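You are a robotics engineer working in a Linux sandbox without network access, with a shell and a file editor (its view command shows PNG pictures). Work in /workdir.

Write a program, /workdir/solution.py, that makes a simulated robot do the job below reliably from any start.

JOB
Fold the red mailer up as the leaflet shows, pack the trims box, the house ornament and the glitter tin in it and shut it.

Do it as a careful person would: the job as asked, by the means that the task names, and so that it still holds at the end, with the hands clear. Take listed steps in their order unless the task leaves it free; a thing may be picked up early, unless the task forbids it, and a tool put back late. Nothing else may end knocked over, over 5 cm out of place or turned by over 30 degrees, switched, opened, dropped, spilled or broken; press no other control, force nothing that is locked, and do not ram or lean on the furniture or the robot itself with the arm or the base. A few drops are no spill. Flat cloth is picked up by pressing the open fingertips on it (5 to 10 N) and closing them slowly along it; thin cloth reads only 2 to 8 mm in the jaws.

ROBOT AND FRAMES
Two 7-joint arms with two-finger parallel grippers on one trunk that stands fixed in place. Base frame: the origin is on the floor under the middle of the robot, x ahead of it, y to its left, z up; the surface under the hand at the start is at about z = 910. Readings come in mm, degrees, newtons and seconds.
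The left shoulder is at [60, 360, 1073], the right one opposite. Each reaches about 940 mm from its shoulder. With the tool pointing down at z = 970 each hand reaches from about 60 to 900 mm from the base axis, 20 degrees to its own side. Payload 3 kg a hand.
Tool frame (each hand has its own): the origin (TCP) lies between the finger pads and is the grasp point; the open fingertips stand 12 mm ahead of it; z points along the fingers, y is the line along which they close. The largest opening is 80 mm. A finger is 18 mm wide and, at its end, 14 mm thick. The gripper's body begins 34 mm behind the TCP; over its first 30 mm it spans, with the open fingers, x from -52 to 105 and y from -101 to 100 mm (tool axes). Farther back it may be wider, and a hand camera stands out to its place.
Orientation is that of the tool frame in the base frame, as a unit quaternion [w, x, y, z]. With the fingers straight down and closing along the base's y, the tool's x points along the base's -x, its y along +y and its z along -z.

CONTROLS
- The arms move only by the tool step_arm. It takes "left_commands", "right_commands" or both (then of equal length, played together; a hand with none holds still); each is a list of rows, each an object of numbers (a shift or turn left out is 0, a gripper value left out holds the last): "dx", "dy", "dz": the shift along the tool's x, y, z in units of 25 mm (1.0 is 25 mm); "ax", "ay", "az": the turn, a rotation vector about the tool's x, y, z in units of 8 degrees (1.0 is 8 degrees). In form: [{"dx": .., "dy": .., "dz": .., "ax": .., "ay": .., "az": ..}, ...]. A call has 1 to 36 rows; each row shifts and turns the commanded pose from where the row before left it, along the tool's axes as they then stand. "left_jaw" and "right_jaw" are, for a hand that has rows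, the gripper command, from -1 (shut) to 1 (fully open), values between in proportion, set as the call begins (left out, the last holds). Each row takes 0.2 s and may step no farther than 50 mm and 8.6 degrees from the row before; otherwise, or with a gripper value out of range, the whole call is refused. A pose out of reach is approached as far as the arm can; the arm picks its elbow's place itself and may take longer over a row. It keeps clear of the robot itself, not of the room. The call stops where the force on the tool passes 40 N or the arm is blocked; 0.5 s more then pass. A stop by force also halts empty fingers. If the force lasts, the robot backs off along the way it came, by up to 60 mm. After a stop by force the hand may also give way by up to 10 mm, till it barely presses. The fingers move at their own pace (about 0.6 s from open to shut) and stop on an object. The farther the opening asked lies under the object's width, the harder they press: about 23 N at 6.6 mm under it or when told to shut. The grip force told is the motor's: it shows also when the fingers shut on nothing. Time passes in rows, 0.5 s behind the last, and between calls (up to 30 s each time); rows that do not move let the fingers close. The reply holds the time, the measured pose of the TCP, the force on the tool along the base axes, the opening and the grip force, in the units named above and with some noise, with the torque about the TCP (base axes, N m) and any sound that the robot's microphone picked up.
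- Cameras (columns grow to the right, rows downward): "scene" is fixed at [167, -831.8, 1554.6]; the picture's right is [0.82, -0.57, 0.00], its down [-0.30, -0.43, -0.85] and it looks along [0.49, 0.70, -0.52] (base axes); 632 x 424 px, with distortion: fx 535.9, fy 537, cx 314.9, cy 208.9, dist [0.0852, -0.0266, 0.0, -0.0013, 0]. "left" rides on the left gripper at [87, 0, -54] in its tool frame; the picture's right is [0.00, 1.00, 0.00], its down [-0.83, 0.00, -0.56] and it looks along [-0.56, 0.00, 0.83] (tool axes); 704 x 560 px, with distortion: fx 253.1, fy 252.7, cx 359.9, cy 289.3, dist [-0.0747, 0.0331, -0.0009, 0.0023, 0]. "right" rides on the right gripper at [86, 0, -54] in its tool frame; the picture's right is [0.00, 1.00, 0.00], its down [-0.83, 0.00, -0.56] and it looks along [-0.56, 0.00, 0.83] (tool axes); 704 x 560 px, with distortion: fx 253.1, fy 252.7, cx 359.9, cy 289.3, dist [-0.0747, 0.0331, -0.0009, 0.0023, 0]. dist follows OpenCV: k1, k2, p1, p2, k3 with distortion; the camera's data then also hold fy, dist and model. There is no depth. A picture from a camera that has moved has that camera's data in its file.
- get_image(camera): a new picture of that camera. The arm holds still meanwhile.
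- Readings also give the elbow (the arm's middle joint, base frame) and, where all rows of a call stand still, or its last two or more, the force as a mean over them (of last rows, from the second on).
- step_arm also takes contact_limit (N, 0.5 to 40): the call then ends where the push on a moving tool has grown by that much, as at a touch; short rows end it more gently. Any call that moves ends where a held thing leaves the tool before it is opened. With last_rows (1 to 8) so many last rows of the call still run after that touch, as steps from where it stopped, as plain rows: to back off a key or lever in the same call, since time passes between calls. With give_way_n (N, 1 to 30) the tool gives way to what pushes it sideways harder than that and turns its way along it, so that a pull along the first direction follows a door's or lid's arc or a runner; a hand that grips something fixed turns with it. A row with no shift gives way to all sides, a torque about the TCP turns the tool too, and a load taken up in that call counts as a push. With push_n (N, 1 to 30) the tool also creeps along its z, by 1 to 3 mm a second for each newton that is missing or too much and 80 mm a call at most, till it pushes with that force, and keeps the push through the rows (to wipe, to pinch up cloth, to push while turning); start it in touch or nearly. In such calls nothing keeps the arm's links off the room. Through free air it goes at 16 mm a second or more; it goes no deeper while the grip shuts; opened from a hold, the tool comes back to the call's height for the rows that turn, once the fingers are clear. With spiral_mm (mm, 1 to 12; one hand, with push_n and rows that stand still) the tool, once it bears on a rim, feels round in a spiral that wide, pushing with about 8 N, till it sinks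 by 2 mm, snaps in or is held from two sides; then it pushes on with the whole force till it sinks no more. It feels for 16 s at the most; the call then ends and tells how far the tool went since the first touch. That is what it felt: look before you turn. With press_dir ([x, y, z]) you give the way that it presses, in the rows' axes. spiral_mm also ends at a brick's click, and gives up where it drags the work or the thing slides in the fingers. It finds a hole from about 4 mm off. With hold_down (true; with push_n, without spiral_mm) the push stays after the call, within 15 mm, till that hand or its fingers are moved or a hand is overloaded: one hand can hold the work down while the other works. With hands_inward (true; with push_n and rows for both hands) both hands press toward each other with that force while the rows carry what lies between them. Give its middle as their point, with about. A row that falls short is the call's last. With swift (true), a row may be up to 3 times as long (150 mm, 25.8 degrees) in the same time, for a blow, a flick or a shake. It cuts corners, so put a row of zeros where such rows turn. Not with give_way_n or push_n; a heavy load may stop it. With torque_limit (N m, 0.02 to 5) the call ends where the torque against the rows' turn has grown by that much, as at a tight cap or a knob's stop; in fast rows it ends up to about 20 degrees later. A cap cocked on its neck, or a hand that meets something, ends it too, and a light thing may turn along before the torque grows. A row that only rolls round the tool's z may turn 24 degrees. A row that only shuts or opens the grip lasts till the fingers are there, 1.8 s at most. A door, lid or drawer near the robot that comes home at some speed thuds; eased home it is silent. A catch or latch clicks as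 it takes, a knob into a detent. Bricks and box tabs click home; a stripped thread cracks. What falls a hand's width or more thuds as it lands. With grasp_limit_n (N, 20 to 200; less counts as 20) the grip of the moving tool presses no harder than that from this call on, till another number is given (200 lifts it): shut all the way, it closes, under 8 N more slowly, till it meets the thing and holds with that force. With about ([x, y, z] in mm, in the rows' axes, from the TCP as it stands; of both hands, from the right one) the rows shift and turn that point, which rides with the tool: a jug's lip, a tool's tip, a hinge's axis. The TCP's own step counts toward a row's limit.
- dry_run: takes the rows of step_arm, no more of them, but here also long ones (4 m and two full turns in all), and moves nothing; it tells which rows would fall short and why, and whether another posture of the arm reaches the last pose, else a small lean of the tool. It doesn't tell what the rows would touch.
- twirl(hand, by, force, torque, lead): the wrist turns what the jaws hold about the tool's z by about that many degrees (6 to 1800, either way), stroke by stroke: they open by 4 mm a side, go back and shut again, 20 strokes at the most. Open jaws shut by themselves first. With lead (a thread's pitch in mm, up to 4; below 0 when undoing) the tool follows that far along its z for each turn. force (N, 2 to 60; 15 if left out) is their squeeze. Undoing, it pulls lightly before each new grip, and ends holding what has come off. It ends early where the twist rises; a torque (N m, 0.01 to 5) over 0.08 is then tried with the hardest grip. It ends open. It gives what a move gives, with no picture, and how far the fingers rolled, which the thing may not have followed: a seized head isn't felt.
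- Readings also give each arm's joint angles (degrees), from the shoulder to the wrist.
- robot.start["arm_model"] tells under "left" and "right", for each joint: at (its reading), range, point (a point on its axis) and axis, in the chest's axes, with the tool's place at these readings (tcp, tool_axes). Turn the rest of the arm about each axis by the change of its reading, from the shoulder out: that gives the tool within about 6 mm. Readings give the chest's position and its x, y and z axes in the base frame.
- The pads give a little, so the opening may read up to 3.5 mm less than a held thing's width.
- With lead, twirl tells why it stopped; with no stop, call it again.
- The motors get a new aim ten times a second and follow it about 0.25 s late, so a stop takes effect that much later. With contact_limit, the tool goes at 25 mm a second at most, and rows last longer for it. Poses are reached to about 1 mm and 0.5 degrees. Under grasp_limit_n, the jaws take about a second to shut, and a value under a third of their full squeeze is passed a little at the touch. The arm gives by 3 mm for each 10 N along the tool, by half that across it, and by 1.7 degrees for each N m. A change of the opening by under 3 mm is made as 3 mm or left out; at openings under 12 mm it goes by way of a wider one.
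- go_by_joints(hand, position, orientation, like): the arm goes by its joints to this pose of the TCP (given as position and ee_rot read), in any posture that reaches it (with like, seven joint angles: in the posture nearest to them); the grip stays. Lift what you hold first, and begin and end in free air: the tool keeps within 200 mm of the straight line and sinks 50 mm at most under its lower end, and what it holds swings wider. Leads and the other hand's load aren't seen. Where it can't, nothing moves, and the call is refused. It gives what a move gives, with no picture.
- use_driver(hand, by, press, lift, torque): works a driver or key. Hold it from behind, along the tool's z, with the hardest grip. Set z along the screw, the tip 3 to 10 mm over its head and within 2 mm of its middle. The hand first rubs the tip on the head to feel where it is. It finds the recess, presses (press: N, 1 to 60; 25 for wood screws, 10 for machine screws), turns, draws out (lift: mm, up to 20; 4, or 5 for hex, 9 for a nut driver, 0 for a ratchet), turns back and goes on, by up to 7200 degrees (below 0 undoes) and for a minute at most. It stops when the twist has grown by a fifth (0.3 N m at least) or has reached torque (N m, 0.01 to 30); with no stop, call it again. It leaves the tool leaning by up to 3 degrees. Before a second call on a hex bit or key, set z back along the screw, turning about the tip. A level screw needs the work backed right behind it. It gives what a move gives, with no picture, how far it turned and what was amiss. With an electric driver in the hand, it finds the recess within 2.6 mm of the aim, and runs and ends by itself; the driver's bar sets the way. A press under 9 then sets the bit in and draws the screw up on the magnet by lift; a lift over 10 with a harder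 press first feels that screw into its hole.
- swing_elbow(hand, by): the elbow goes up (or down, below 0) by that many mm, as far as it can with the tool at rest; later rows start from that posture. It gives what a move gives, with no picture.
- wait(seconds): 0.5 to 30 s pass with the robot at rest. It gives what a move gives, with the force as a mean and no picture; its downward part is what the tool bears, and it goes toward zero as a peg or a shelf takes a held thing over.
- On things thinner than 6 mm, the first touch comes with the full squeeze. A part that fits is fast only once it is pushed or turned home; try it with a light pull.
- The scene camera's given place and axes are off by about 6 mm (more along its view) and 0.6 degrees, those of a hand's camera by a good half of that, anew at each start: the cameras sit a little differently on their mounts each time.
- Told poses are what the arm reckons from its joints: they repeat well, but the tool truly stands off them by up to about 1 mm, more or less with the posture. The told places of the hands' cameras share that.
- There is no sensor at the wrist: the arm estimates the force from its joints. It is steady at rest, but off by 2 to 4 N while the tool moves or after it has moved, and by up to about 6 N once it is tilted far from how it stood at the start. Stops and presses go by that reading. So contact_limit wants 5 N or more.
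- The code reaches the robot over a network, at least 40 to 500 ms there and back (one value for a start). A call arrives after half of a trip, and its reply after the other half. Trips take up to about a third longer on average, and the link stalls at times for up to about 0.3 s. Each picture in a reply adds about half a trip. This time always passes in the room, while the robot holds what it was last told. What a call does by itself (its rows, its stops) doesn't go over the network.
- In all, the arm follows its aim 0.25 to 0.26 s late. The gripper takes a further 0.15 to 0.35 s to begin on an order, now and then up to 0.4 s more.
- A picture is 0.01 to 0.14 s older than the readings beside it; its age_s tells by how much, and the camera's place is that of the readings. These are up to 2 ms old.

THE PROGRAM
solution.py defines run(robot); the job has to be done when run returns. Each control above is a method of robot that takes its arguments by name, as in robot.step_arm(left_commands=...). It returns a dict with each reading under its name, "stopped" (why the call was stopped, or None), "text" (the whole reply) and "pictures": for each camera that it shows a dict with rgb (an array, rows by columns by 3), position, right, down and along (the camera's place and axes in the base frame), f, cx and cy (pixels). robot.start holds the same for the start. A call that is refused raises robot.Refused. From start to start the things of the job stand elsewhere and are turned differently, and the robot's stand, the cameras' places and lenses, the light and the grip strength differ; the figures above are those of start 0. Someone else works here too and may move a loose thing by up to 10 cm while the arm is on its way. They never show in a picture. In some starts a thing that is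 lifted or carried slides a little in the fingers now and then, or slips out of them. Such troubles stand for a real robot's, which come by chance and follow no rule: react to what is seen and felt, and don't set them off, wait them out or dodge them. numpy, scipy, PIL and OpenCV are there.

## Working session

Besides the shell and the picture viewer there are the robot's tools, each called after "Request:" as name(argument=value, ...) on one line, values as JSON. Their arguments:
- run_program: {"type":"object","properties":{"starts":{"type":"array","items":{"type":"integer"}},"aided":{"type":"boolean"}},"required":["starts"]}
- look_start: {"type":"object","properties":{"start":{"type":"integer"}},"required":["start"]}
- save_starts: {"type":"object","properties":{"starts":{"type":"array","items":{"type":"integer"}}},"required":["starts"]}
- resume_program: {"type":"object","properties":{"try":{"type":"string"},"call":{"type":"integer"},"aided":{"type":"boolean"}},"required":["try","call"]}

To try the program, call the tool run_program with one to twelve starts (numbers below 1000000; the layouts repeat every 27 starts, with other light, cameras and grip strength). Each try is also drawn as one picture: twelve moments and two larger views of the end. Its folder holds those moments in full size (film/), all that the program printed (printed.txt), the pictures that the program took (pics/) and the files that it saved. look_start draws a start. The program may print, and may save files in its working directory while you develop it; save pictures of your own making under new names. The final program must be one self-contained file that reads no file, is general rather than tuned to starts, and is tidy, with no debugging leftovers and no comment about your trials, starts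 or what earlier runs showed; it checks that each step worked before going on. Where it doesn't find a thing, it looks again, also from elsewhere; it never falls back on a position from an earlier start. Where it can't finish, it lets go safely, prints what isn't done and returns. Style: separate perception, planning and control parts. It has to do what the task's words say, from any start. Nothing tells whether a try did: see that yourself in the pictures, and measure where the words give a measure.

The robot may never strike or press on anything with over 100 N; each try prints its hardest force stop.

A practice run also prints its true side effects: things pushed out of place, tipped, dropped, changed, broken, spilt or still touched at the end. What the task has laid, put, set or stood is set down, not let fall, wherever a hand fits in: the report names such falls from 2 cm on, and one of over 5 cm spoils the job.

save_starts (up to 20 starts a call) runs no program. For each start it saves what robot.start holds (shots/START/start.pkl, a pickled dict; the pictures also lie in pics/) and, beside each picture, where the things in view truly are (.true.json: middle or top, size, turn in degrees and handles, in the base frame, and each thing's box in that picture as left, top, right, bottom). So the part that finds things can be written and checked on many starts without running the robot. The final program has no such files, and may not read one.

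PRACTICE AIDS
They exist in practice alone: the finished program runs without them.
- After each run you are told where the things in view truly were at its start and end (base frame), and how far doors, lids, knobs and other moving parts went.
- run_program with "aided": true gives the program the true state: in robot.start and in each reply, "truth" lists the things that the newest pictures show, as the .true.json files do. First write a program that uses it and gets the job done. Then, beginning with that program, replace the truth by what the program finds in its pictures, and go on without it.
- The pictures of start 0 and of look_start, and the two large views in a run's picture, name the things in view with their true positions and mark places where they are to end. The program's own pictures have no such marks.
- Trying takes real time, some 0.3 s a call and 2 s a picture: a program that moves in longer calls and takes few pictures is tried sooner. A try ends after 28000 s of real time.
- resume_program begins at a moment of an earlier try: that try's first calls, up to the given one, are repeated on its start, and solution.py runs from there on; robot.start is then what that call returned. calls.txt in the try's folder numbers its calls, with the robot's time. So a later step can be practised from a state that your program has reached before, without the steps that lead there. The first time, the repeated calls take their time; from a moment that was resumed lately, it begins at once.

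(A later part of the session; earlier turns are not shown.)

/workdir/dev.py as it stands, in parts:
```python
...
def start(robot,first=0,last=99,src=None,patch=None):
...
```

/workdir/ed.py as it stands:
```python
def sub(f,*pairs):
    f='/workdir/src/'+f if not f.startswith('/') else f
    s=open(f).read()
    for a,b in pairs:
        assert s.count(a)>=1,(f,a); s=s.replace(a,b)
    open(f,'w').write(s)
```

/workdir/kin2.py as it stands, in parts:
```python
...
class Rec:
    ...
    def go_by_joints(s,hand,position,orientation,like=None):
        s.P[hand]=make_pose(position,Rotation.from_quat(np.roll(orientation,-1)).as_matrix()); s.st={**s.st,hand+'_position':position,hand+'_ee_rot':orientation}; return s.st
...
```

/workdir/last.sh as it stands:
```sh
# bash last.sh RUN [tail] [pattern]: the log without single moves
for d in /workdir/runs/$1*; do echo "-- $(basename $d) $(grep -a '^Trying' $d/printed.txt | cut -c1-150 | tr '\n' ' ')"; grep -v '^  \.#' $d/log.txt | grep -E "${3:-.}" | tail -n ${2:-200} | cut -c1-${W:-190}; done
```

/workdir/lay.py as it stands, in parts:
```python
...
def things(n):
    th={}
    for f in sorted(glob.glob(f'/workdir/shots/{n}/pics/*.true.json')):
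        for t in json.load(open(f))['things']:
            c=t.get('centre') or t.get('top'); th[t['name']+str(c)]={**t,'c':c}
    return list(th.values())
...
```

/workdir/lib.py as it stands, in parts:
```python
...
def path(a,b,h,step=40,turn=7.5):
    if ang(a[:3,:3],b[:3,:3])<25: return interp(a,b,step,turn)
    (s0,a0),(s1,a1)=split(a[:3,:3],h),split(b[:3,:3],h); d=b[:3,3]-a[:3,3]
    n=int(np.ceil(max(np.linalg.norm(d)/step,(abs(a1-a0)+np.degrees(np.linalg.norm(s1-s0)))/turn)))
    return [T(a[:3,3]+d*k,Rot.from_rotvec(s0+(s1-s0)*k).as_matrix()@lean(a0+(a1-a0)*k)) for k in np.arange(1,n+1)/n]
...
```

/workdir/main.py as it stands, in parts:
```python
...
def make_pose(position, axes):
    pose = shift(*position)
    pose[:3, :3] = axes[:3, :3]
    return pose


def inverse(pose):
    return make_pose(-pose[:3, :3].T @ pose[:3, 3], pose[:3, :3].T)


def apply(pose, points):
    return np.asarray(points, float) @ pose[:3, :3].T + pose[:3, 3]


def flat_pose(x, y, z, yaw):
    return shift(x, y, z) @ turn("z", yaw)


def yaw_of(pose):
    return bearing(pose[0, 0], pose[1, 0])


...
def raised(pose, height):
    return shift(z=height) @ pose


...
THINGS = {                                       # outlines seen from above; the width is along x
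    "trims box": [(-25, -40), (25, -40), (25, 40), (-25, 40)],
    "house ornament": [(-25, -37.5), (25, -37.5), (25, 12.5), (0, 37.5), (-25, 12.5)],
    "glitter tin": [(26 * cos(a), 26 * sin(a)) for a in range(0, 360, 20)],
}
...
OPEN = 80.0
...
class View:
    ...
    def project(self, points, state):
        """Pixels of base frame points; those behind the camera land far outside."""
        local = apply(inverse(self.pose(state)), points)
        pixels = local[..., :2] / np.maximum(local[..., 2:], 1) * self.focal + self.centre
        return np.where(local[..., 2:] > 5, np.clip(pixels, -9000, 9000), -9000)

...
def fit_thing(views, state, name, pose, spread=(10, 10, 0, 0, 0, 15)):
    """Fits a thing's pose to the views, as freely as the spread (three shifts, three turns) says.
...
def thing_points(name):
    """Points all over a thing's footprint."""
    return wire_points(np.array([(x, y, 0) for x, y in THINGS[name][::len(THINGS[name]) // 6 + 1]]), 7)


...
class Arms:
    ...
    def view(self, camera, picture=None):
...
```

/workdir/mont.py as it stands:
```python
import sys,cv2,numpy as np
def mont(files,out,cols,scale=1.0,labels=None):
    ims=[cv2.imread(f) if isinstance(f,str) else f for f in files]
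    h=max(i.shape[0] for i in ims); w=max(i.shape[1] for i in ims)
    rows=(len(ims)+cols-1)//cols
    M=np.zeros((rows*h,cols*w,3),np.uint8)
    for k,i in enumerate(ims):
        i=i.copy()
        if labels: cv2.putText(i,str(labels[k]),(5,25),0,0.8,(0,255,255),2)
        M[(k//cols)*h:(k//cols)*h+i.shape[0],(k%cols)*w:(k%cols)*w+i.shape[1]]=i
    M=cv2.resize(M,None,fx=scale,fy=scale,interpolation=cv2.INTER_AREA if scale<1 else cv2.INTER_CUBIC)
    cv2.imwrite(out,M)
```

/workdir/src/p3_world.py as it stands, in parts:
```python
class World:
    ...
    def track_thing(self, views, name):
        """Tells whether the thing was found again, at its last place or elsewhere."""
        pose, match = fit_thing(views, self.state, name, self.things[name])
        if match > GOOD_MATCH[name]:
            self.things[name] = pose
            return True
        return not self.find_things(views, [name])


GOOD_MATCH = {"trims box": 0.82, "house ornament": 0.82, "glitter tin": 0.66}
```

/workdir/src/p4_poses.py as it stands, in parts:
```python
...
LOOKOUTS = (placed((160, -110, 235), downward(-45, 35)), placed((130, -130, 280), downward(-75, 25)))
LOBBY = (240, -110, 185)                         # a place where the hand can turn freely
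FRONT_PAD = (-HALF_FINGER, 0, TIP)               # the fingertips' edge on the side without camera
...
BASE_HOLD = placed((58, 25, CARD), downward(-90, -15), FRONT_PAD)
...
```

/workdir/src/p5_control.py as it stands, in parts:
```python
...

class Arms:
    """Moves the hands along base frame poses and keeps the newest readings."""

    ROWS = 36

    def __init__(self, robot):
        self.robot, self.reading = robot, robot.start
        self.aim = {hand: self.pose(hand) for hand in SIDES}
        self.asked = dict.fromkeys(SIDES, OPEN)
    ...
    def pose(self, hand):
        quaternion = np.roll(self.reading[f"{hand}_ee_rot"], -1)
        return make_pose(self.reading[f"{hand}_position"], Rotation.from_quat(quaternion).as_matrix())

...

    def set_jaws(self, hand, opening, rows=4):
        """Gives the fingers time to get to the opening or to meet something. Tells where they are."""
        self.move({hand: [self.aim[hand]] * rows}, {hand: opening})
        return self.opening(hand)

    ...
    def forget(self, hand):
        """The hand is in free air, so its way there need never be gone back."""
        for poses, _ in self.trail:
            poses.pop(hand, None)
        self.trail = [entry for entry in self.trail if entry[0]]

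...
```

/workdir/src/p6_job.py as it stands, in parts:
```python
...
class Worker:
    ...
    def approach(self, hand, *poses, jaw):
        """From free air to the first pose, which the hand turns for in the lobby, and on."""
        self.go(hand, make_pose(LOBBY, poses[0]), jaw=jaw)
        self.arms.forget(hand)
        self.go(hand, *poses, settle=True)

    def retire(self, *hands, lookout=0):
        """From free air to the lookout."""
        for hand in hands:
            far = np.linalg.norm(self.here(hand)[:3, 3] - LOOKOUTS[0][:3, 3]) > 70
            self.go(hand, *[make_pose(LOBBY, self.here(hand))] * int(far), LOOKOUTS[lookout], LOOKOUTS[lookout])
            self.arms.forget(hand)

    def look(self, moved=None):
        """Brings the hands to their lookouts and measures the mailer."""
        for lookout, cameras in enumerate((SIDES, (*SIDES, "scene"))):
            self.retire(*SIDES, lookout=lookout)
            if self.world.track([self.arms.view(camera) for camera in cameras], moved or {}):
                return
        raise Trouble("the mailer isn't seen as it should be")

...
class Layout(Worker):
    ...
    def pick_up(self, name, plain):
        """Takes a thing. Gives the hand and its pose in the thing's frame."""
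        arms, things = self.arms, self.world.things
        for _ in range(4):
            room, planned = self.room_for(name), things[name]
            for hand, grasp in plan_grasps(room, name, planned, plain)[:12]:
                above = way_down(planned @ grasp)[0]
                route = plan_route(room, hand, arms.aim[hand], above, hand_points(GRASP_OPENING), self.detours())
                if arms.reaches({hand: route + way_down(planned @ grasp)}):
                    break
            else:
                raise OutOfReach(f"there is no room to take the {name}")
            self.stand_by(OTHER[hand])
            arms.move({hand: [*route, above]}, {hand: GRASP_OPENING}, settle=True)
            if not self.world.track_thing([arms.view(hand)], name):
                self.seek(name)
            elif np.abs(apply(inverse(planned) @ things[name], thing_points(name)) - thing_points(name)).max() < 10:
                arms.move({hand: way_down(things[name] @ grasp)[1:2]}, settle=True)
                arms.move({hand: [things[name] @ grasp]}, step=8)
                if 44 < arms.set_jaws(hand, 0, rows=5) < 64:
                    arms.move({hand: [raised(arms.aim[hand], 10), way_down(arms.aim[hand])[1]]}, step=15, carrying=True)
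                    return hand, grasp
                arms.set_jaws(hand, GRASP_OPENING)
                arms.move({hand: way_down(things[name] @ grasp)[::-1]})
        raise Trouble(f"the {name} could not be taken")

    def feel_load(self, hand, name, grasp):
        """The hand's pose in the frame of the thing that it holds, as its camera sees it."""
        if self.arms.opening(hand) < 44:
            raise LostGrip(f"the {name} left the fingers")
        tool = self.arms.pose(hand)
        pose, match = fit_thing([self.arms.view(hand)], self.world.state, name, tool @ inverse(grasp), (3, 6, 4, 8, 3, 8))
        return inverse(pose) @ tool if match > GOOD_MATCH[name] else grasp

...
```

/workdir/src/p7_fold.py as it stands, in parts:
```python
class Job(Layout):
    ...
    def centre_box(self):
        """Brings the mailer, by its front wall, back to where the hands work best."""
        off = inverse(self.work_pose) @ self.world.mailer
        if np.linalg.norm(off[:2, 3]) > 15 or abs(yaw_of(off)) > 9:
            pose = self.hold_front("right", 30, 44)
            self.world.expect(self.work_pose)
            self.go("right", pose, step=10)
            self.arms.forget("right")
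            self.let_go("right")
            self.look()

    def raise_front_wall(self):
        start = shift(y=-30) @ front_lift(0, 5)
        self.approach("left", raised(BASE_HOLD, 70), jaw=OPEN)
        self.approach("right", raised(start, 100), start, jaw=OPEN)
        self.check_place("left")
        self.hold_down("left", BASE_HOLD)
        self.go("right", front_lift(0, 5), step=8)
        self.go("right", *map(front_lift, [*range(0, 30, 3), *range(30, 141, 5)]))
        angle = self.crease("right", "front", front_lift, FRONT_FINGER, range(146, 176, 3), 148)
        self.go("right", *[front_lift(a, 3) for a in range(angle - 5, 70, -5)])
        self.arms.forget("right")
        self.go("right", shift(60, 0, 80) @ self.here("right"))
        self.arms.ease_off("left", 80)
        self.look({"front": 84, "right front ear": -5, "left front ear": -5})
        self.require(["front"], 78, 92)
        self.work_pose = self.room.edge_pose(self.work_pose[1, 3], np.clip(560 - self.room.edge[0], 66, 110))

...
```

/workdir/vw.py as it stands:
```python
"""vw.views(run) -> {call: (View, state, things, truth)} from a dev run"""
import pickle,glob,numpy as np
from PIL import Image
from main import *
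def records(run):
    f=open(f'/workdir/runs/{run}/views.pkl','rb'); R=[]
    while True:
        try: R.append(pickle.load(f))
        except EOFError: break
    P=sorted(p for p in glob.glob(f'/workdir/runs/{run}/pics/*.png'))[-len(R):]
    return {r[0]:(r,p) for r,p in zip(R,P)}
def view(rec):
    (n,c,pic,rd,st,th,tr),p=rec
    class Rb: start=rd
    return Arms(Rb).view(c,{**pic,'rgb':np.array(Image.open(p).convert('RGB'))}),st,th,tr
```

```bash
cd /workdir
python3 - <<'E'
from ed import sub
sub('p5_control.py',('''    def set_jaws(self''','''    def take_posture(self, hand, joints):
        """Keeps the tool's pose, in free air, and bends the arm about as the joint angles say."""
        if np.abs(np.subtract(self.reading[f"{hand}_joint angles"], joints)[[0, 2]]).max() < 45:
            return
        quaternion = np.roll(Rotation.from_matrix(self.aim[hand][:3, :3]).as_quat(), 1)
        try:
            self.reading = self.robot.go_by_joints(hand=hand, position=self.aim[hand][:3, 3].tolist(),
                                                   orientation=quaternion.tolist(), like=list(joints))
        except self.robot.Refused:
            return
        self.aim[hand] = self.pose(hand)

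    def set_jaws(self'''),
('''class Arms:''','''ELBOW_UP = (0, -25, 20, 143, 35, 36, -45)        # joint angles of either arm at its lookout
ELBOW_OUT = (-80, 45, 125, 142, -55, 40, 30)


class Arms:'''))
sub('p6_job.py',('''LOOKOUTS[lookout], LOOKOUTS[lookout])
            self.arms.forget(hand)
''','''LOOKOUTS[lookout], LOOKOUTS[lookout])
            self.arms.forget(hand)
            self.arms.take_posture(hand, ELBOW_UP)
'''))
sub('p7_fold.py',('''        self.approach("left", raised(BASE_HOLD, 70), jaw=OPEN)
''','''        self.look()
        self.arms.take_posture("right", ELBOW_OUT)
        self.approach("left", raised(BASE_HOLD, 70), jaw=OPEN)
'''))
sub('p4_poses.py',('LOBBY = (240, -110, 185)  ','LOBBY = (240, -85, 185)   '))
sub('p3_world.py',('''        pose, match = fit_thing(views, self.state, name, self.things[name])
        if match > GOOD_MATCH[name]:
''','''        pose, match = fit_thing(views, self.state, name, self.things[name])
        if match > GOOD_MATCH[name] - 0.25 * (displacement(name, pose, self.things[name]) < 6):
'''),('''GOOD_MATCH = {''','''def displacement(name, a, b):
    """How far a thing's outline lies apart in two poses."""
    outline = [(0, 0, 0)] if name == "glitter tin" else [(x, y, 0) for x, y in THINGS[name]]
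    return np.linalg.norm(apply(a, outline) - apply(b, outline), axis=1).max()


GOOD_MATCH = {'''))
sub('p6_job.py',('np.abs(apply(inverse(planned) @ things[name], thing_points(name)) - thing_points(name)).max() < 10','displacement(name, planned, things[name]) < 10'),
 ('''if match > GOOD_MATCH[name] else grasp''','''if match > GOOD_MATCH[name] - 0.1 else grasp'''))
E
bash build.sh; cat > solution.py <<'E'
import sys; sys.path.insert(0,'/workdir')
import dev
def run(robot): dev.start(robot)
E
```

```text
(no output)
```

Request:
run_program(starts=[2,7,10], aided=true)

```text
start 2: the program ran to its end; ended at 615 s after 340 calls; force stops 0; side effects: mailer front is still touched; mailer lid is still touched; picture: runs/091_start2/film.png
truly, at the start (base frame, mm): red mailer middle [630.0, 126.0, 911.0], turned -92.0 degrees; trims box middle [798.0, -95.0, 919.0], turned 25.0 degrees; red mailer inside top [634.0, 126.0, 913.0], turned -92.0 degrees; house ornament middle [500.0, -160.0, 919.0], turned -166.0 degrees; glitter tin middle [640.0, -185.0, 919.0], turned -36.0 degrees; red door gable middle [502.0, -350.0, 975.0], turned -135.0 degrees; window wall middle [442.0, -290.0, 949.0], turned -135.0 degrees; window wall middle [472.0, -320.0, 949.0], turned -135.0 degrees; snowy tree middle [565.0, -257.0, 957.0], turned -90.0 degrees; blue window gable middle [531.0, -380.0, 975.0], turned -135.0 degrees; red mailer left front ear middle [546.0, 248.0, 911.0], turned to -0.0 degrees (shut 90.0, open 0.0); red mailer front wall middle [542.0, 129.0, 911.0], turned to 0.0 degrees (shut 90.0, open 0.0); snowy tree middle [618.0, -310.0, 957.0], turned -90.0 degrees; red mailer left outer wall middle [633.0, 259.0, 911.0], turned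 to -0.0 degrees (shut 90.0, open 0.0); wall holder middle [487.0, -335.0, 919.0], turned -135.0 degrees; red mailer left wall top middle [634.0, 296.0, 911.0], turned to 0.0 degrees (shut 90.0, open 0.0)
truly, at the end (base frame, mm): red mailer middle [588.0, 145.0, 912.0], turned -84.0 degrees; trims box middle [798.0, -95.0, 919.0], turned 25.0 degrees; red mailer inside top [592.0, 145.0, 914.0], turned -84.0 degrees; house ornament middle [500.0, -160.0, 919.0], turned -166.0 degrees; glitter tin middle [640.0, -185.0, 919.0], turned -36.0 degrees; red mailer front wall middle [536.0, 139.0, 947.0], turned to 91.1 degrees (shut 90.0, open 0.0); red mailer right inner wall middle [599.0, 54.0, 947.0], turned to 91.1 degrees (shut 90.0, open 0.0); red mailer right outer wall middle [599.0, 47.0, 946.0], turned to 89.6 degrees (shut 90.0, open 0.0); red mailer right wall top middle [600.0, 50.0, 980.0], turned to 88.3 degrees (shut 90.0, open 0.0); red mailer back wall middle [646.0, 151.0, 945.0], turned to 85.2 degrees (shut 90.0, open 0.0); red mailer lid middle [656.0, 152.0, 1031.0], turned to -1.8 degrees (shut 90.0, open 0.0); red mailer right lid wing middle [668.0, 41.0, 1031.0], turned to -1.0 degrees (shut 90.0, open 0.0); red mailer left front ear middle [548.0, 244.0, 945.0], turned to 71.0 degrees (shut 90.0, open 0.0); dishwasher start button middle [462.0, 132.0, 791.0], slid to -0.0 (shut 0.0, open 2.0); red mailer left back ear middle [612.0, 251.0, 946.0], turned to 70.5 degrees (shut 90.0, open 0.0); red mailer left outer wall middle [574.0, 277.0, 912.0], turned to 0.1 degrees (shut 90.0, open 0.0)
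truly, parts that move: red mailer left front ear turns from 90 (shut) to 0 (open) degrees: -0 at the start, -27.9 to 128.3 on the way, 71 at the end; red mailer front wall turns from 90 (shut) to 0 (open) degrees: 0 at the start, 0 to 147.4 on the way, 91.1 at the end; red mailer left outer wall turns from 90 (shut) to 0 (open) degrees: -0 at the start, -0.5 to 4.9 on the way, 0.1 at the end; red mailer left wall top turns from 90 (shut) to 0 (open) degrees: 0 at the start, 0 to 2.3 on the way, 0.4 at the end; red mailer right wall top turns from 90 (shut) to 0 (open) degrees: 0 at the start, -0.6 to 99.1 on the way, 88.3 at the end; red mailer right outer wall turns from 90 (shut) to 0 (open) degrees: -0 at the start, -0.2 to 90.2 on the way, 89.6 at the end; red mailer right inner wall turns from 90 (shut) to 0 (open) degrees: 0 at the start, 0 to 110.4 on the way, 91.1 at the end; red mailer left inner wall turns from 90 (shut) to 0 (open) degrees: 0 at the start, 0 to 0.5 on the way, 0.5 at the end
Trying to roll the left wall in: the right hand missed the card.

start 7: the program ran to its end; ended at 747 s after 514 calls; force stops 0; side effects: gift tin was dropped, not set down; glitter tin was let fall 6 cm into its place; picture: runs/091_start7/film.png
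truly, at the start (base frame, mm): red mailer middle [662.0, 98.0, 911.0], turned -70.0 degrees; trims box middle [624.0, -204.0, 919.0], turned -88.0 degrees; red mailer inside top [666.0, 100.0, 913.0], turned -70.0 degrees; house ornament middle [511.0, -281.0, 919.0], turned 54.0 degrees; glitter tin middle [800.0, -138.0, 919.0], turned -178.0 degrees; red mailer left wall top middle [605.0, 258.0, 911.0], turned to 0.0 degrees (shut 90.0, open 0.0); red mailer left outer wall middle [617.0, 223.0, 911.0], turned to -0.0 degrees (shut 90.0, open 0.0); red mailer left inner wall middle [592.0, 293.0, 911.0], turned to 0.0 degrees (shut 90.0, open 0.0); red mailer left back ear middle [703.0, 240.0, 911.0], turned to 0.0 degrees (shut 90.0, open 0.0); dishwasher tablet middle [620.0, 360.0, 917.0], turned -66.0 degrees; red mailer left front ear middle [540.0, 181.0, 911.0], turned to -0.0 degrees (shut 90.0, open 0.0); snowy tree middle [565.0, -357.0, 957.0], turned -90.0 degrees; dishwasher tablet middle [635.0, 420.0, 917.0], turned -78.0 degrees; window wall middle [442.0, -390.0, 949.0], turned -135.0 degrees; window wall middle [472.0, -420.0, 949.0], turned -135.0 degrees; red mailer left lid wing middle [788.0, 263.0, 911.0], turned to 0.0 degrees (shut 90.0, open 0.0)
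truly, at the end (base frame, mm): red mailer middle [565.0, 101.0, 911.0], turned -90.0 degrees; trims box middle [571.0, 154.0, 922.0], turned -90.0 degrees; red mailer inside top [569.0, 101.0, 913.0], turned -90.0 degrees; house ornament middle [570.0, 52.0, 922.0], turned 90.0 degrees; glitter tin middle [686.0, -129.0, 919.0], turned -167.0 degrees; red mailer right lid wing middle [621.0, -11.0, 1032.0], turned to -0.8 degrees (shut 90.0, open 0.0); red mailer right wall top middle [565.0, 6.0, 980.0], turned to 87.7 degrees (shut 90.0, open 0.0); red mailer right outer wall middle [565.0, 2.0, 946.0], turned to 89.6 degrees (shut 90.0, open 0.0); red mailer right inner wall middle [565.0, 10.0, 946.0], turned to 91.7 degrees (shut 90.0, open 0.0); snowy tree middle [565.0, -357.0, 957.0], turned -90.0 degrees; snowy tree middle [618.0, -410.0, 957.0], turned -90.0 degrees; red mailer lid middle [620.0, 101.0, 1032.0], turned to 0.2 degrees (shut 90.0, open 0.0); red mailer back wall middle [619.0, 101.0, 946.0], turned to 89.2 degrees (shut 90.0, open 0.0); red mailer tuck flap middle [621.0, 101.0, 1115.0], turned to 1.2 degrees (shut 90.0, open 0.0); red mailer left lid wing middle [620.0, 213.0, 1032.0], turned to -0.3 degrees (shut 90.0, open 0.0); window wall middle [442.0, -390.0, 949.0], turned -135.0 degrees
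truly, parts that move: red mailer left wall top turns from 90 (shut) to 0 (open) degrees: 0 at the start, 0 to 99.1 on the way, 89.4 at the end; red mailer left outer wall turns from 90 (shut) to 0 (open) degrees: -0 at the start, -0 to 90.4 on the way, 89.6 at the end; red mailer left inner wall turns from 90 (shut) to 0 (open) degrees: 0 at the start, 0 to 107.4 on the way, 90 at the end; red mailer left back ear turns from 90 (shut) to 0 (open) degrees: 0 at the start, -23.8 to 131.5 on the way, 89.5 at the end; red mailer left front ear turns from 90 (shut) to 0 (open) degrees: -0 at the start, -28.5 to 123.4 on the way, 89.5 at the end; red mailer left lid wing turns from 90 (shut) to 0 (open) degrees: 0 at the start, -0.3 to 10.2 on the way, -0.3 at the end; red mailer right front ear turns from 90 (shut) to 0 (open) degrees: -0 at the start, -28.5 to 131.1 on the way, 89.5 at the end; red mailer right outer wall turns from 90 (shut) to 0 (open) degrees: -0 at the start, -2.1 to 90.2 on the way, 89.6 at the end
Trying to pack the glitter tin: the thing left the fingers.

start 10: the program ran to its end; ended at 568 s after 398 calls; force stops 0; side effects: none; picture: runs/091_start10/film.png
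truly, at the start (base frame, mm): red mailer middle [644.0, 163.0, 911.0], turned -100.0 degrees; trims box middle [775.0, -152.0, 919.0], turned -19.0 degrees; red mailer inside top [648.0, 162.0, 913.0], turned -100.0 degrees; house ornament middle [576.0, -144.0, 919.0], turned -101.0 degrees; glitter tin middle [680.0, -134.0, 919.0], turned -9.0 degrees; window wall middle [492.0, -290.0, 949.0], turned -135.0 degrees; window wall middle [522.0, -320.0, 949.0], turned -135.0 degrees; red door gable middle [552.0, -350.0, 975.0], turned -135.0 degrees; blue window gable middle [581.0, -380.0, 975.0], turned -135.0 degrees; wall holder middle [537.0, -335.0, 919.0], turned -135.0 degrees; snowy tree middle [615.0, -257.0, 957.0], turned -90.0 degrees; snowy tree middle [668.0, -310.0, 957.0], turned -90.0 degrees; red mailer left front ear middle [579.0, 295.0, 911.0], turned to -0.0 degrees (shut 90.0, open 0.0); red mailer left outer wall middle [666.0, 294.0, 911.0], turned to -0.0 degrees (shut 90.0, open 0.0); red mailer right inner wall middle [609.0, -41.0, 911.0], turned to 0.0 degrees (shut 90.0, open 0.0); red mailer left wall top middle [673.0, 331.0, 911.0], turned to 0.0 degrees (shut 90.0, open 0.0)
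truly, at the end (base frame, mm): red mailer middle [576.0, 200.0, 911.0], turned -91.0 degrees; trims box middle [775.0, -152.0, 919.0], turned -19.0 degrees; red mailer inside top [580.0, 200.0, 913.0], turned -91.0 degrees; house ornament middle [576.0, -144.0, 919.0], turned -101.0 degrees; glitter tin middle [680.0, -134.0, 919.0], turned -9.0 degrees; red mailer left lid wing middle [633.0, 311.0, 1032.0], turned to -0.2 degrees (shut 90.0, open 0.0); red mailer left wall top middle [577.0, 295.0, 980.0], turned to 81.4 degrees (shut 90.0, open 0.0); red mailer right lid wing middle [630.0, 87.0, 1032.0], turned to -1.0 degrees (shut 90.0, open 0.0); red mailer right wall top middle [575.0, 105.0, 980.0], turned to 80.5 degrees (shut 90.0, open 0.0); red mailer left front ear middle [547.0, 295.0, 944.0], turned to 89.5 degrees (shut 90.0, open 0.0); red mailer right front ear middle [544.0, 105.0, 944.0], turned to 89.5 degrees (shut 90.0, open 0.0); red mailer tuck flap middle [631.0, 199.0, 1115.0], turned to 1.3 degrees (shut 90.0, open 0.0); red mailer left outer wall middle [577.0, 298.0, 946.0], turned to 89.6 degrees (shut 90.0, open 0.0); red mailer left inner wall middle [577.0, 291.0, 947.0], turned to 98.0 degrees (shut 90.0, open 0.0); red mailer right outer wall middle [575.0, 101.0, 946.0], turned to 89.7 degrees (shut 90.0, open 0.0); red mailer right inner wall middle [575.0, 108.0, 947.0], turned to 98.8 degrees (shut 90.0, open 0.0)
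truly, parts that move: red mailer left front ear turns from 90 (shut) to 0 (open) degrees: -0 at the start, -27.9 to 127.7 on the way, 89.5 at the end; red mailer left outer wall turns from 90 (shut) to 0 (open) degrees: -0 at the start, -0 to 90.4 on the way, 89.6 at the end; red mailer right inner wall turns from 90 (shut) to 0 (open) degrees: 0 at the start, 0 to 109.6 on the way, 98.8 at the end; red mailer left wall top turns from 90 (shut) to 0 (open) degrees: 0 at the start, 0 to 99.3 on the way, 81.4 at the end; red mailer right wall top turns from 90 (shut) to 0 (open) degrees: 0 at the start, -0.3 to 98.2 on the way, 80.5 at the end; red mailer right outer wall turns from 90 (shut) to 0 (open) degrees: -0 at the start, -1.6 to 90.3 on the way, 89.7 at the end; red mailer left inner wall turns from 90 (shut) to 0 (open) degrees: 0 at the start, -0.1 to 109.7 on the way, 98 at the end; red mailer right back ear turns from 90 (shut) to 0 (open) degrees: 0 at the start, -27.8 to 134.4 on the way, 89.5 at the end
Trying to pack the trims box: there is no room to take the trims box.
```

```bash
cd /workdir; W=200 bash last.sh 091_start7; grep "^  .#" runs/091_start7/log.txt | tail -n 7 | cut -c1-110
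```

```text
-- 091_start7 Trying to pack the glitter tin: the thing left the fingers. 
== 0 find the mailer and the things call 0 t=0
 #13 calibrate 0.00 [661 101 -70] err [-0.7  2.7 -0.3]
== 1 lay the blank out call 13 t=14
 #19 trims box True [ 624 -202  -88] err (array([-0.2,  1.7,  0. , -0. ]), 0) [ 274.2 -138.     9. ]
 #28 load trims box [-0.5 -4.8  1.2] [-1.6  0.1  3.3]
 #33 trims box True [ 658 -239  -89] err (array([-0.1,  1.3,  0. ,  1.1]), 0) [ 319.6 -118.1    9. ]
 #38 glitter tin True [ 800 -136   32] err (array([-0.5,  2.1,  0. , 30.3]), 0) [271.5  50.    9. ]
 #47 load glitter tin [0. 0. 0.] [0. 0. 0.]
 #52 glitter tin True [ 778 -197   45] err (array([-0.3,  1.9,  0. , 30. ]), 0) [321.5   8.7   9. ]
 #56 lay_out>look_at_blank 0.94 [661 101 -70] err [-0.8  2.6 -0.3]
 #61 slide>check_place 0.85 [662 100 -70] err [-0.4  2.5 -0.3]
 #72 lay_out>look_at_blank 0.96 [553 102 -89] err [-0.5  1.7 -0.5]
 #75 lay_out>look_at_blank 0.96 [553 102 -89] err [-0.6  1.5 -0.5]
 #80 slide>check_place 0.77 [553 101 -90] err [-1.4  1.4 -0.5]
 #90 lay_out>look_at_blank 0.96 [548 102 -90] err [-0.6  2.6 -0.2]
== 2 raise the front wall call 90 t=109
 #96 raise_front_wall>look 0.94 [548 101 -90] err [-0.5  2.2 -0.2]
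  #97 go_by_joints raise_front_wall>take_posture:1260  [-84  48 127 145 -58  42  33] [ -1 -46   9 157  39  47 -61]
 #106 raise_front_wall>check_place 0.86 [548 101 -90] err [-1.1  2.4 -0.2]
  #126 go_by_joints retire>take_posture:1260  [  7 -33  30 147  39  31 -34] [-14  14  36 112  -3  71  24]
 #130 raise_front_wall>look 0.91 [550 100 -90] err [-0.4  1.5  0.4] f=82-1
== 3 raise the back wall call 130 t=176
 #139 hold_front>check_place 0.91 [548 102 -90] err [-1.6  2.7  0.4] f=82+0
 #193 raise_back_wall>look 0.88 [540  92 -83] err [0.2 1.6 0.5] f=81-0
== 4 fold the left ears in call 193 t=290
 #198 hold_front>check_place 0.78 [539  93 -83] err [-1.4  3.   0.5] f=81+0 b=82+2
 #209 centre_box>look 0.87 [561 100 -90] err [0.6 1.9 0.4] f=80-0
 #214 hold_front>check_place 0.88 [559 101 -90] err [-0.8  3.4  0.3] f=80+0 b=80+0
 #255 fold_ears>look 0.87 [561 100 -90] err [-0.1  1.3  0.4] f=79-0 lfe=66+1 lbe=67+0
== 5 fold the right ears in call 255 t=367
 #260 hold_front>check_place 0.87 [561  98 -90] err [-0.3 -0.8  0.3] f=79+0 b=76-0 lfe=66+0 lbe=67-0
 #301 fold_ears>look 0.88 [562 100 -90] err [-0.3  2.3  0.4] f=78-0 rfe=69+1 rbe=68+1 lfe=66+1 lbe=66+0
== 6 roll the right wall in call 301 t=425
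 #306 hold_front>check_place 0.89 [562 100 -90] err [-0.3  1.7  0.2] f=78+0 b=77+0 rfe=69+1 rbe=68+1 lfe=66+1 lbe=66+0
  #353 lock_side>press_tabs:1810  heard: click, click
  #362 go_by_joints retire>take_posture:1260  [  8 -30  28 146  38  30 -36] [ 21 -28  -6 138 -15  43  24]
  #365 go_by_joints retire>take_posture:1260  [  8 -30  28 146  38  30 -36] [  7 -43   2 156  32  42 -55]
 #367 check_side>look 0.92 [559 102 -89] err [ 0.   1.6 -0.5] rt=87+2 lfe=65+2 lbe=66+1
== 7 roll the left wall in call 367 t=525
 #372 hold_front>check_place 0.60 [559 103 -91] err [ 0.2  2.9 -1.6] f=87-1 rt=87+2 lfe=65+2 lbe=66+1
  #423 roll_second_side>lock_side:1797  heard: click, click
 #435 check_side>look 0.87 [562 102 -90] err [0.3 1.2 0.2] rt=87+2 ri=91-1
== 8 pack the trims box call 435 t=637
 #441 trims box True [ 658 -239  -89] err (array([0.1, 1.4, 0. , 0.8]), 0) [342.5  94.3   9. ]
 #449 pack>check_place 0.72 [563 102 -90] err [1.  0.6 0.3] ro=89+3 rt=87+2 ri=91-1
 #450 load trims box [-0.  -7.5  0.5] [-2.6 -0.3  3.2]
 #458 trims box True [572 155 -90] err (array([1.1, 1.3, 0. , 0.3]), 0) [-51.8   8.9  12. ]
== 9 pack the house ornament call 458 t=666
 #463 house ornament True [ 511 -279   54] err (array([ 0.5,  1.8,  0. , -0.4]), 0) [382.9 -52.9   9. ]
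 #474 load house ornament [ 0.7 12.   0.6] [ 1.7 -0.4 -1.4]
 #479 house ornament True [ 517 -220  -46] err (array([ 0.2,  0.3,  0. , -0.1]), 0) [322.  -46.6   9. ]
 #483 house ornament True [ 517 -220  -46] err (array([ 0.3,  0.2,  0. , -0.2]), 0) [322.  -46.6   9. ]
 #493 pack>check_place 0.75 [566 103 -90] err [0.8 2.  0. ] rt=87+2 ri=91-1
 #494 load house ornament [2.2 2.9 0.8] [ 2.2 -0.8  0.9]
 #502 house ornament True [570  53  90] err (array([-0.2,  0.9,  0. ,  0.2]), 0) [50.2  7.5 12. ]
== 10 pack the glitter tin call 502 t=731
 #507 glitter tin True [ 778 -197   44] err (array([ 0.3,  2.1,  0. , 29.2]), 0) [302.  214.5   9. ]
  #514 pack>carry:1541 stopped in row 8 (right hand): the held thing left the tool; the commanded pose is now the measured one
== FAILED pack the glitter tin
  .#504 t=732 stand_by>travel:1483 l p[ 430  390 1190] F[0 0 1] w29.6 rwt=87 bw=89 riw=91 row=89 rbe=89 fw=89 
  .#506 t=738 pack>pick_up:1516 r p[ 771 -196 1024] F[0 1 1] w70.2 rbe=89 rwt=87 row=89 riw=91 lwt=89 rfe=89 |
  .#509 t=739 pack>pick_up:1520 r p[ 774 -197  962] F[1 0 0] w70.2 rbe=89 row=89 rwt=87 riw=91 rfe=89 lwt=89 |
  .#510 t=741 pack>pick_up:1521 r p[ 777 -197  929] F[0 1 0] w70.2 rbe=89 row=89 riw=91 rwt=87 lwt=89 rfe=89 |
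  .#511 t=743 pack>pick_up:1522 r p[ 777 -197  930] F[0 0 0] w50.1 rbe=89 row=89 riw=91 rwt=87 lwt=89 rfe=89 |
  .#512 t=744 pack>pick_up:1523 r p[ 775 -197  962] F[ 0  2 -1] w50.1 rbe=89 row=89 rwt=87 riw=91 rfe=89 lwt=8
  .#514 t=746 pack>carry:1541 r p[ 646 -171 1019] F[ 2  1 -1] w28.2 rwt=87 rbe=89 row=89 riw=91 rfe=89 bw=89 |
```

```bash
cd /workdir && W=200 bash last.sh 091_start2 22; grep "^  .#" runs/091_start2/log.txt | tail -n 7 | cut -c1-130;  W=200 bash last.sh 091_start10 22; grep -E "^  .#.*(lock_side|press_tabs)" runs/091_start10/log.txt | cut -c1-130 | sed -e 's/roll_[a-z]*_side>//' | head -24
```

```text
-- 091_start2 Trying to roll the left wall in: the right hand missed the card. 
== 3 raise the back wall call 73 t=138
 #82 hold_front>check_place 0.88 [551 145 -90] err [-0.5 -1.2  0.2] f=84+0
 #136 raise_back_wall>look 0.92 [542 135 -84] err [ 0.1 -1.1 -0.6] f=83-0
== 4 fold the left ears in call 136 t=271
 #141 hold_front>check_place 0.85 [541 135 -84] err [-0.9 -0.6 -0.5] f=83+0 b=82+1
 #152 centre_box>look 0.93 [560 145 -90] err [ 0.4 -0.7 -0.1] f=82-1
 #157 hold_front>check_place 0.82 [560 146 -90] err [-0.2  0.5 -0. ] f=82+0 b=81+0
  #197 go_by_joints retire>take_posture:1260  [-26 -46  59 138  66  47 -48] [ -1 -44   2 156  35  47 -64]
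 #199 fold_ears>look 0.92 [560 145 -90] err [ 0.7 -0.8 -0.3] f=81-1 lfe=71+1 lbe=71+1
== 5 fold the right ears in call 199 t=373
 #204 hold_front>check_place 0.87 [559 144 -90] err [-0.1 -1.9 -0.2] f=81+1 b=76-0 lfe=71+0 lbe=71-0
 #245 fold_ears>look 0.94 [560 145 -91] err [ 0.5 -1.3 -0.5] f=80-0 rfe=68-0 rbe=71+0 lfe=71+1 lbe=70+1
== 6 roll the right wall in call 245 t=449
 #250 hold_front>check_place 0.90 [559 145 -90] err [ 0.1 -1.2 -0.5] f=80+0 b=77+1 rfe=68-0 rbe=71+0 lfe=71+1 lbe=70+1
  #301 lock_side>press_tabs:1810  heard: click, click
  #311 go_by_joints retire>take_posture:1260  [  5 -26  36 142  36  28 -29] [ -5 -31  12 141   4  41   4]
 #315 check_side>look 0.93 [615 155 -91] err [-0.3 -1.4  0.4] f=87+18 rt=88+5 ri=91+3 lfe=71+1 lbe=70+1
== 7 roll the left wall in call 315 t=574
 #320 hold_front>check_place 0.39 [615 155 -91] err [-10.3 -12.4  -5.6] f=87+18 rt=88+5 ri=91+3 lfe=71+1
 #332 centre_box>look 0.92 [581 144 -85] err [ 0.4 -1.7 -0.2] rt=88+4 ri=91+3 lfe=71+2 lbe=70+1
 #337 hold_front>check_place 0.53 [580 145 -84] err [-3.2 -0.3 -0.5] f=91+14 b=87-0 rt=88+5 ri=91+3 lfe=71+2
== FAILED roll the left wall in
  .#327 t=594 centre_box>let_go:1414 r p[ 534  115 1011] F[ 0  2 -1] w29.4 fw=91 rwt=88 rfe=89 riw=91 row=89 rbe=89 bw=87 lfe=71 |
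  .#329 t=600 look>retire:1379 r p[ 451  -16 1144] F[0 2 0] w29.4 rwt=88 lfe=71 rfe=89 row=89 riw=91 lbe=70 | [  5 -26  36 142  36
  .#330 t=601 look>retire:1379 l p[ 449  304 1143] F[-1  2  1] w0.0 rwt=88 lfe=71 rfe=89 row=89 riw=91 lbe=70 | [ 21 -47 -18 158  
  .#334 t=607 hold_front>approach:1371 r p[ 518 -102 1094] F[0 0 0] w35.4 rwt=88 rfe=89 row=89 riw=91 lfe=71 rbe=89 | [ -1   4  29
  .#336 t=610 hold_front>approach:1373 r p[ 541   83 1013] F[-1  1  0] w35.4 rwt=88 rfe=89 fw=91 riw=91 row=89 rbe=89 bw=87 lfe=71
  .#339 t=613 roll_second_side>hold_front:1408 r p[543  82 946] F[0 0 5] w35.4 rfe=89 fw=91 riw=91 row=89 rwt=88 rbe=89 bw=87 lfe=
  .#340 t=615 hold_front>shut_on_card:1400 r p[543  83 946] F[0 1 5] w6.2 rfe=89 fw=91 riw=91 row=89 rwt=88 rbe=89 bw=85 l=-1 lfe=
-- 091_start10 Trying to pack the trims box: there is no room to take the trims box. 
 #172 raise_back_wall>look 0.91 [561 188 -81] err [-0.5  0.7 -0.1] f=80-0
== 4 fold the left ears in call 172 t=255
 #177 hold_front>check_place 0.87 [561 189 -81] err [-1.   1.8 -0.1] f=80+0 b=82+1
 #189 centre_box>look 0.86 [572 200 -91] err [-0.4 -0.2 -0.6] f=80-0
 #194 hold_front>check_place 0.79 [570 201 -91] err [-1.6  1.4 -0.6] f=80+1 b=81+0
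 #235 fold_ears>look 0.86 [573 200 -91] err [-0.5 -0.1 -0.1] f=79-0 lfe=68+0 lbe=67+1
== 5 fold the right ears in call 235 t=332
 #240 hold_front>check_place 0.91 [572 198 -91] err [-0.9 -1.6 -0.1] f=79+1 b=77+0 lfe=68-0 lbe=67-0
  #278 go_by_joints retire>take_posture:1260  [  0 -18  44 135  26  25 -17] [  15  -18  -12  149   31   41 -113]
 #282 fold_ears>look 0.87 [572 199 -91] err [-1.4 -0.1 -0.1] f=79-0 rfe=68+0 rbe=68+0 lfe=68+0 lbe=67+1
== 6 roll the right wall in call 282 t=393
 #287 hold_front>check_place 0.90 [572 199 -91] err [-1.4  0.1 -0.1] f=79+0 b=77+1 rfe=68+0 rbe=68+0 lfe=68+1 lbe=67+1
  #324 lock_side>press_tabs:1810  heard: click, click
  #333 go_by_joints retire>take_posture:1260  [  1 -19  44 135  27  25 -17] [-10 -28  10 139   8  41  -6]
 #337 check_side>look 0.85 [569 199 -91] err [-0.7 -0.1  0.1] rt=80+10 ri=98-9 lfe=68+0 lbe=67+0
== 7 roll the left wall in call 337 t=474
 #342 hold_front>check_place 0.74 [572 200 -91] err [ 2.2  0.8 -0.3] f=87-2 rt=80+10 ri=98-9 lfe=68+0 lbe=67+0
  #385 roll_second_side>lock_side:1797  heard: click, click
  #396 go_by_joints retire>take_posture:1260  [  2 -19  43 135  25  26 -16] [ -4 -40  -5 152  32  50 -71]
 #398 check_side>look 0.83 [575 200 -91] err [-0.7 -0.2  0.1] rt=80+10 ri=98-9 lt=81+9 li=98-8
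== 8 pack the trims box call 398 t=568
== FAILED pack the trims box
  .#312 t=439 lock_side:1786 r p[568 105 959] F[0 0 1] w50.2 row=90 rwt=98 riw=51 rfe=89 rbe=89 tf=1 l=4 fw=85 bw=
  .#313 t=440 lock_side:1788 r p[567 117 959] F[-1 -1  0] w36.0 riw=45 row=89 rwt=97 rfe=89 rbe=89 tf=1 fw=85 bw=9
  .#314 t=441 lock_side:1788 r p[567 113 959] F[-1  1  1] w28.4 riw=53 row=89 rwt=97 rfe=89 rbe=89 tf=1 fw=85 bw=9
  .#315 t=443 lock_side:1789 r p[567 106 958] F[-2 -2  3] w19.8 riw=66 row=89 rwt=95 rfe=89 rbe=89 tf=1 fw=85 l=2 
  .#316 t=444 lock_side:1791 r p[567 105 959] F[-1  0  3] w17.0 riw=81 row=89 rwt=84 rfe=89 rbe=89 tf=1 l=3 fw=85 
  .#317 t=446 lock_side:1794 r p[567 105 959] F[ 0  0 -1] w22.0 riw=109 row=89 rwt=69 rbe=89 rfe=89 tf=1 l=3 bw=91
  .#318 t=448 lock_side:1791 r p[567 105 959] F[0 0 0] w9.6 riw=109 row=89 rwt=69 rbe=89 rfe=89 tf=1 l=3 bw=91 fw=
  .#319 t=450 lock_side:1797 r p[567 104 952] F[-1 -1  1] w13.6 riw=109 row=89 rwt=69 rbe=89 rfe=89 tf=1 l=3 bw=91
  .#320 t=452 lock_side:1798 r p[567 104 952] F[-2 -1  1] w9.0 riw=109 row=90 rwt=70 rbe=89 rfe=89 tf=1 l=3 bw=91 
  .#321 t=453 lock_side>press_tabs:1810 r p[568 104 952] F[-3 -3 14] w9.0 riw=109 row=90 rwt=70 rbe=89 rfe=89 tf=1 l=3 bw=91 fw=85
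  .#322 t=454 lock_side>press_tabs:1810 r p[568 104 952] F[-6 -6 24] w9.2 riw=108 row=90 rwt=71 rbe=89 rfe=89 tf=1 l=3 bw=91 fw=85
  .#323 t=455 lock_side>press_tabs:1810 r p[568 104 951] F[-7 -8 26] w9.2 riw=103 row=90 rwt=76 rbe=89 rfe=89 tf=1 l=3 bw=91 fw=85
  .#324 t=456 lock_side>press_tabs:1810 r p[568 104 951] F[-5 -6 29] w9.4 riw=100 row=90 rwt=80 rbe=89 rfe=89 tf=1 l=3 bw=91 fw=87
  .#325 t=458 lock_side>press_tabs:1810 r p[568 104 950] F[-6 -6 30] w9.4 riw=100 row=90 rwt=80 rbe=89 rfe=89 tf=1 l=3 bw=91 fw=87
  .#326 t=459 lock_side>press_tabs:1815 r p[567 104 951] F[0 0 0] w9.2 riw=99 row=89 rwt=80 rbe=89 rfe=89 tf=1 l=4 bw=91 fw=87 | [
  .#327 t=460 lock_side>let_go:1413 r p[568 104 951] F[0 0 0] w30.4 riw=98 row=89 rwt=80 rbe=89 rfe=89 tf=1 l=3 bw=91 fw=87 | [ 53
  .#328 t=462 lock_side>let_go:1414 r p[ 558  103 1010] F[-1 -1 -1] w30.4 rwt=80 tf=1 riw=98 row=89 rfe=89 rbe=89 l=3 fw=87 bw=91 
  .#374 t=533 lock_side:1786 l p[569 292 957] F[-2 -1  2] w49.8 low=90 liw=49 lwt=99 lfe=89 lbe=89 fw=88 bw=89 rw
  .#375 t=534 lock_side:1788 l p[569 281 957] F[-1  0  1] w38.2 liw=43 low=89 lwt=98 lfe=89 lbe=89 fw=88 bw=89 rw
  .#376 t=535 lock_side:1788 l p[569 286 957] F[0 0 2] w26.0 liw=56 low=89 lwt=98 lfe=89 lbe=89 fw=88 bw=89 rwt=8
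  .#377 t=537 lock_side:1789 l p[568 292 956] F[ 1 -2  4] w20.6 liw=65 low=89 lwt=96 lfe=89 lbe=89 fw=88 bw=89 rw
  .#378 t=538 lock_side:1791 l p[570 294 957] F[-1 -2  6] w16.8 liw=85 low=90 lwt=81 lfe=89 lbe=89 fw=88 bw=89 rw
  .#379 t=540 lock_side:1794 l p[569 294 957] F[-2  0  0] w21.8 liw=80 low=88 lwt=81 lfe=89 lbe=89 fw=88 bw=89 rw
  .#380 t=542 lock_side:1791 l p[570 294 958] F[-3  0  4] w12.8 liw=101 low=90 lwt=71 lfe=89 lbe=89 fw=88 bw=89 r
```

```bash
cd /workdir && cat > t15.py <<'E'
import vw,sys
from main import *
from mont import mont
np.set_printoptions(precision=1,suppress=True,linewidth=200)
R=vw.records('091_start7'); ims=[]
for n,name in ((28,'trims box'),(450,'trims box'),(47,'glitter tin'),(474,'house ornament'),(494,'house ornament'),(502,'house ornament')):
    v,st,th,tr=vw.view(R[n]); t=[t for t in tr if t['name']==name][0]; rd=R[n][0][3]
    tool=make_pose(rd['right_position'],Rotation.from_quat(np.roll(rd['right_ee_rot'],-1)).as_matrix())
    print(n,name,apply(inverse(tool),t['centre']),t['tilt'],t['yaw'],yaw_of(tool))
    im=np.ascontiguousarray(np.clip(v.rgb*(0.6+0.4*v.shown[...,None]),0,255).astype(np.uint8)[:,:,::-1])
    P=flat_pose(*t['centre'],t['yaw']); cv2.polylines(im,[np.int32(v.project(apply(P,[(x,y,9) for x,y in THINGS[name]]),st))],True,(0,255,255))
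    ims.append(im)
mont(ims,'view/a.png',3,.7)
E
python3 t15.py
```

```text
28 trims box [ 0.2  0.2 10.2] 0 -90.0 -179.89883753132045
450 trims box [ 2.1 -0.3 11.1] 0 -90.0 -179.64704261587545
47 glitter tin [-1.5  0.1  7.6] 0 -165.0 -164.8516298069727
474 house ornament [ 2.8 -0.1  5.9] 0 -45.0 45.17778332469846
494 house ornament [ 3.   0.4 10.2] 0 91.0 -179.32288063016458
502 house ornament [ 15.4  21.1 107.3] 0 90.0 -177.28739336352982
```

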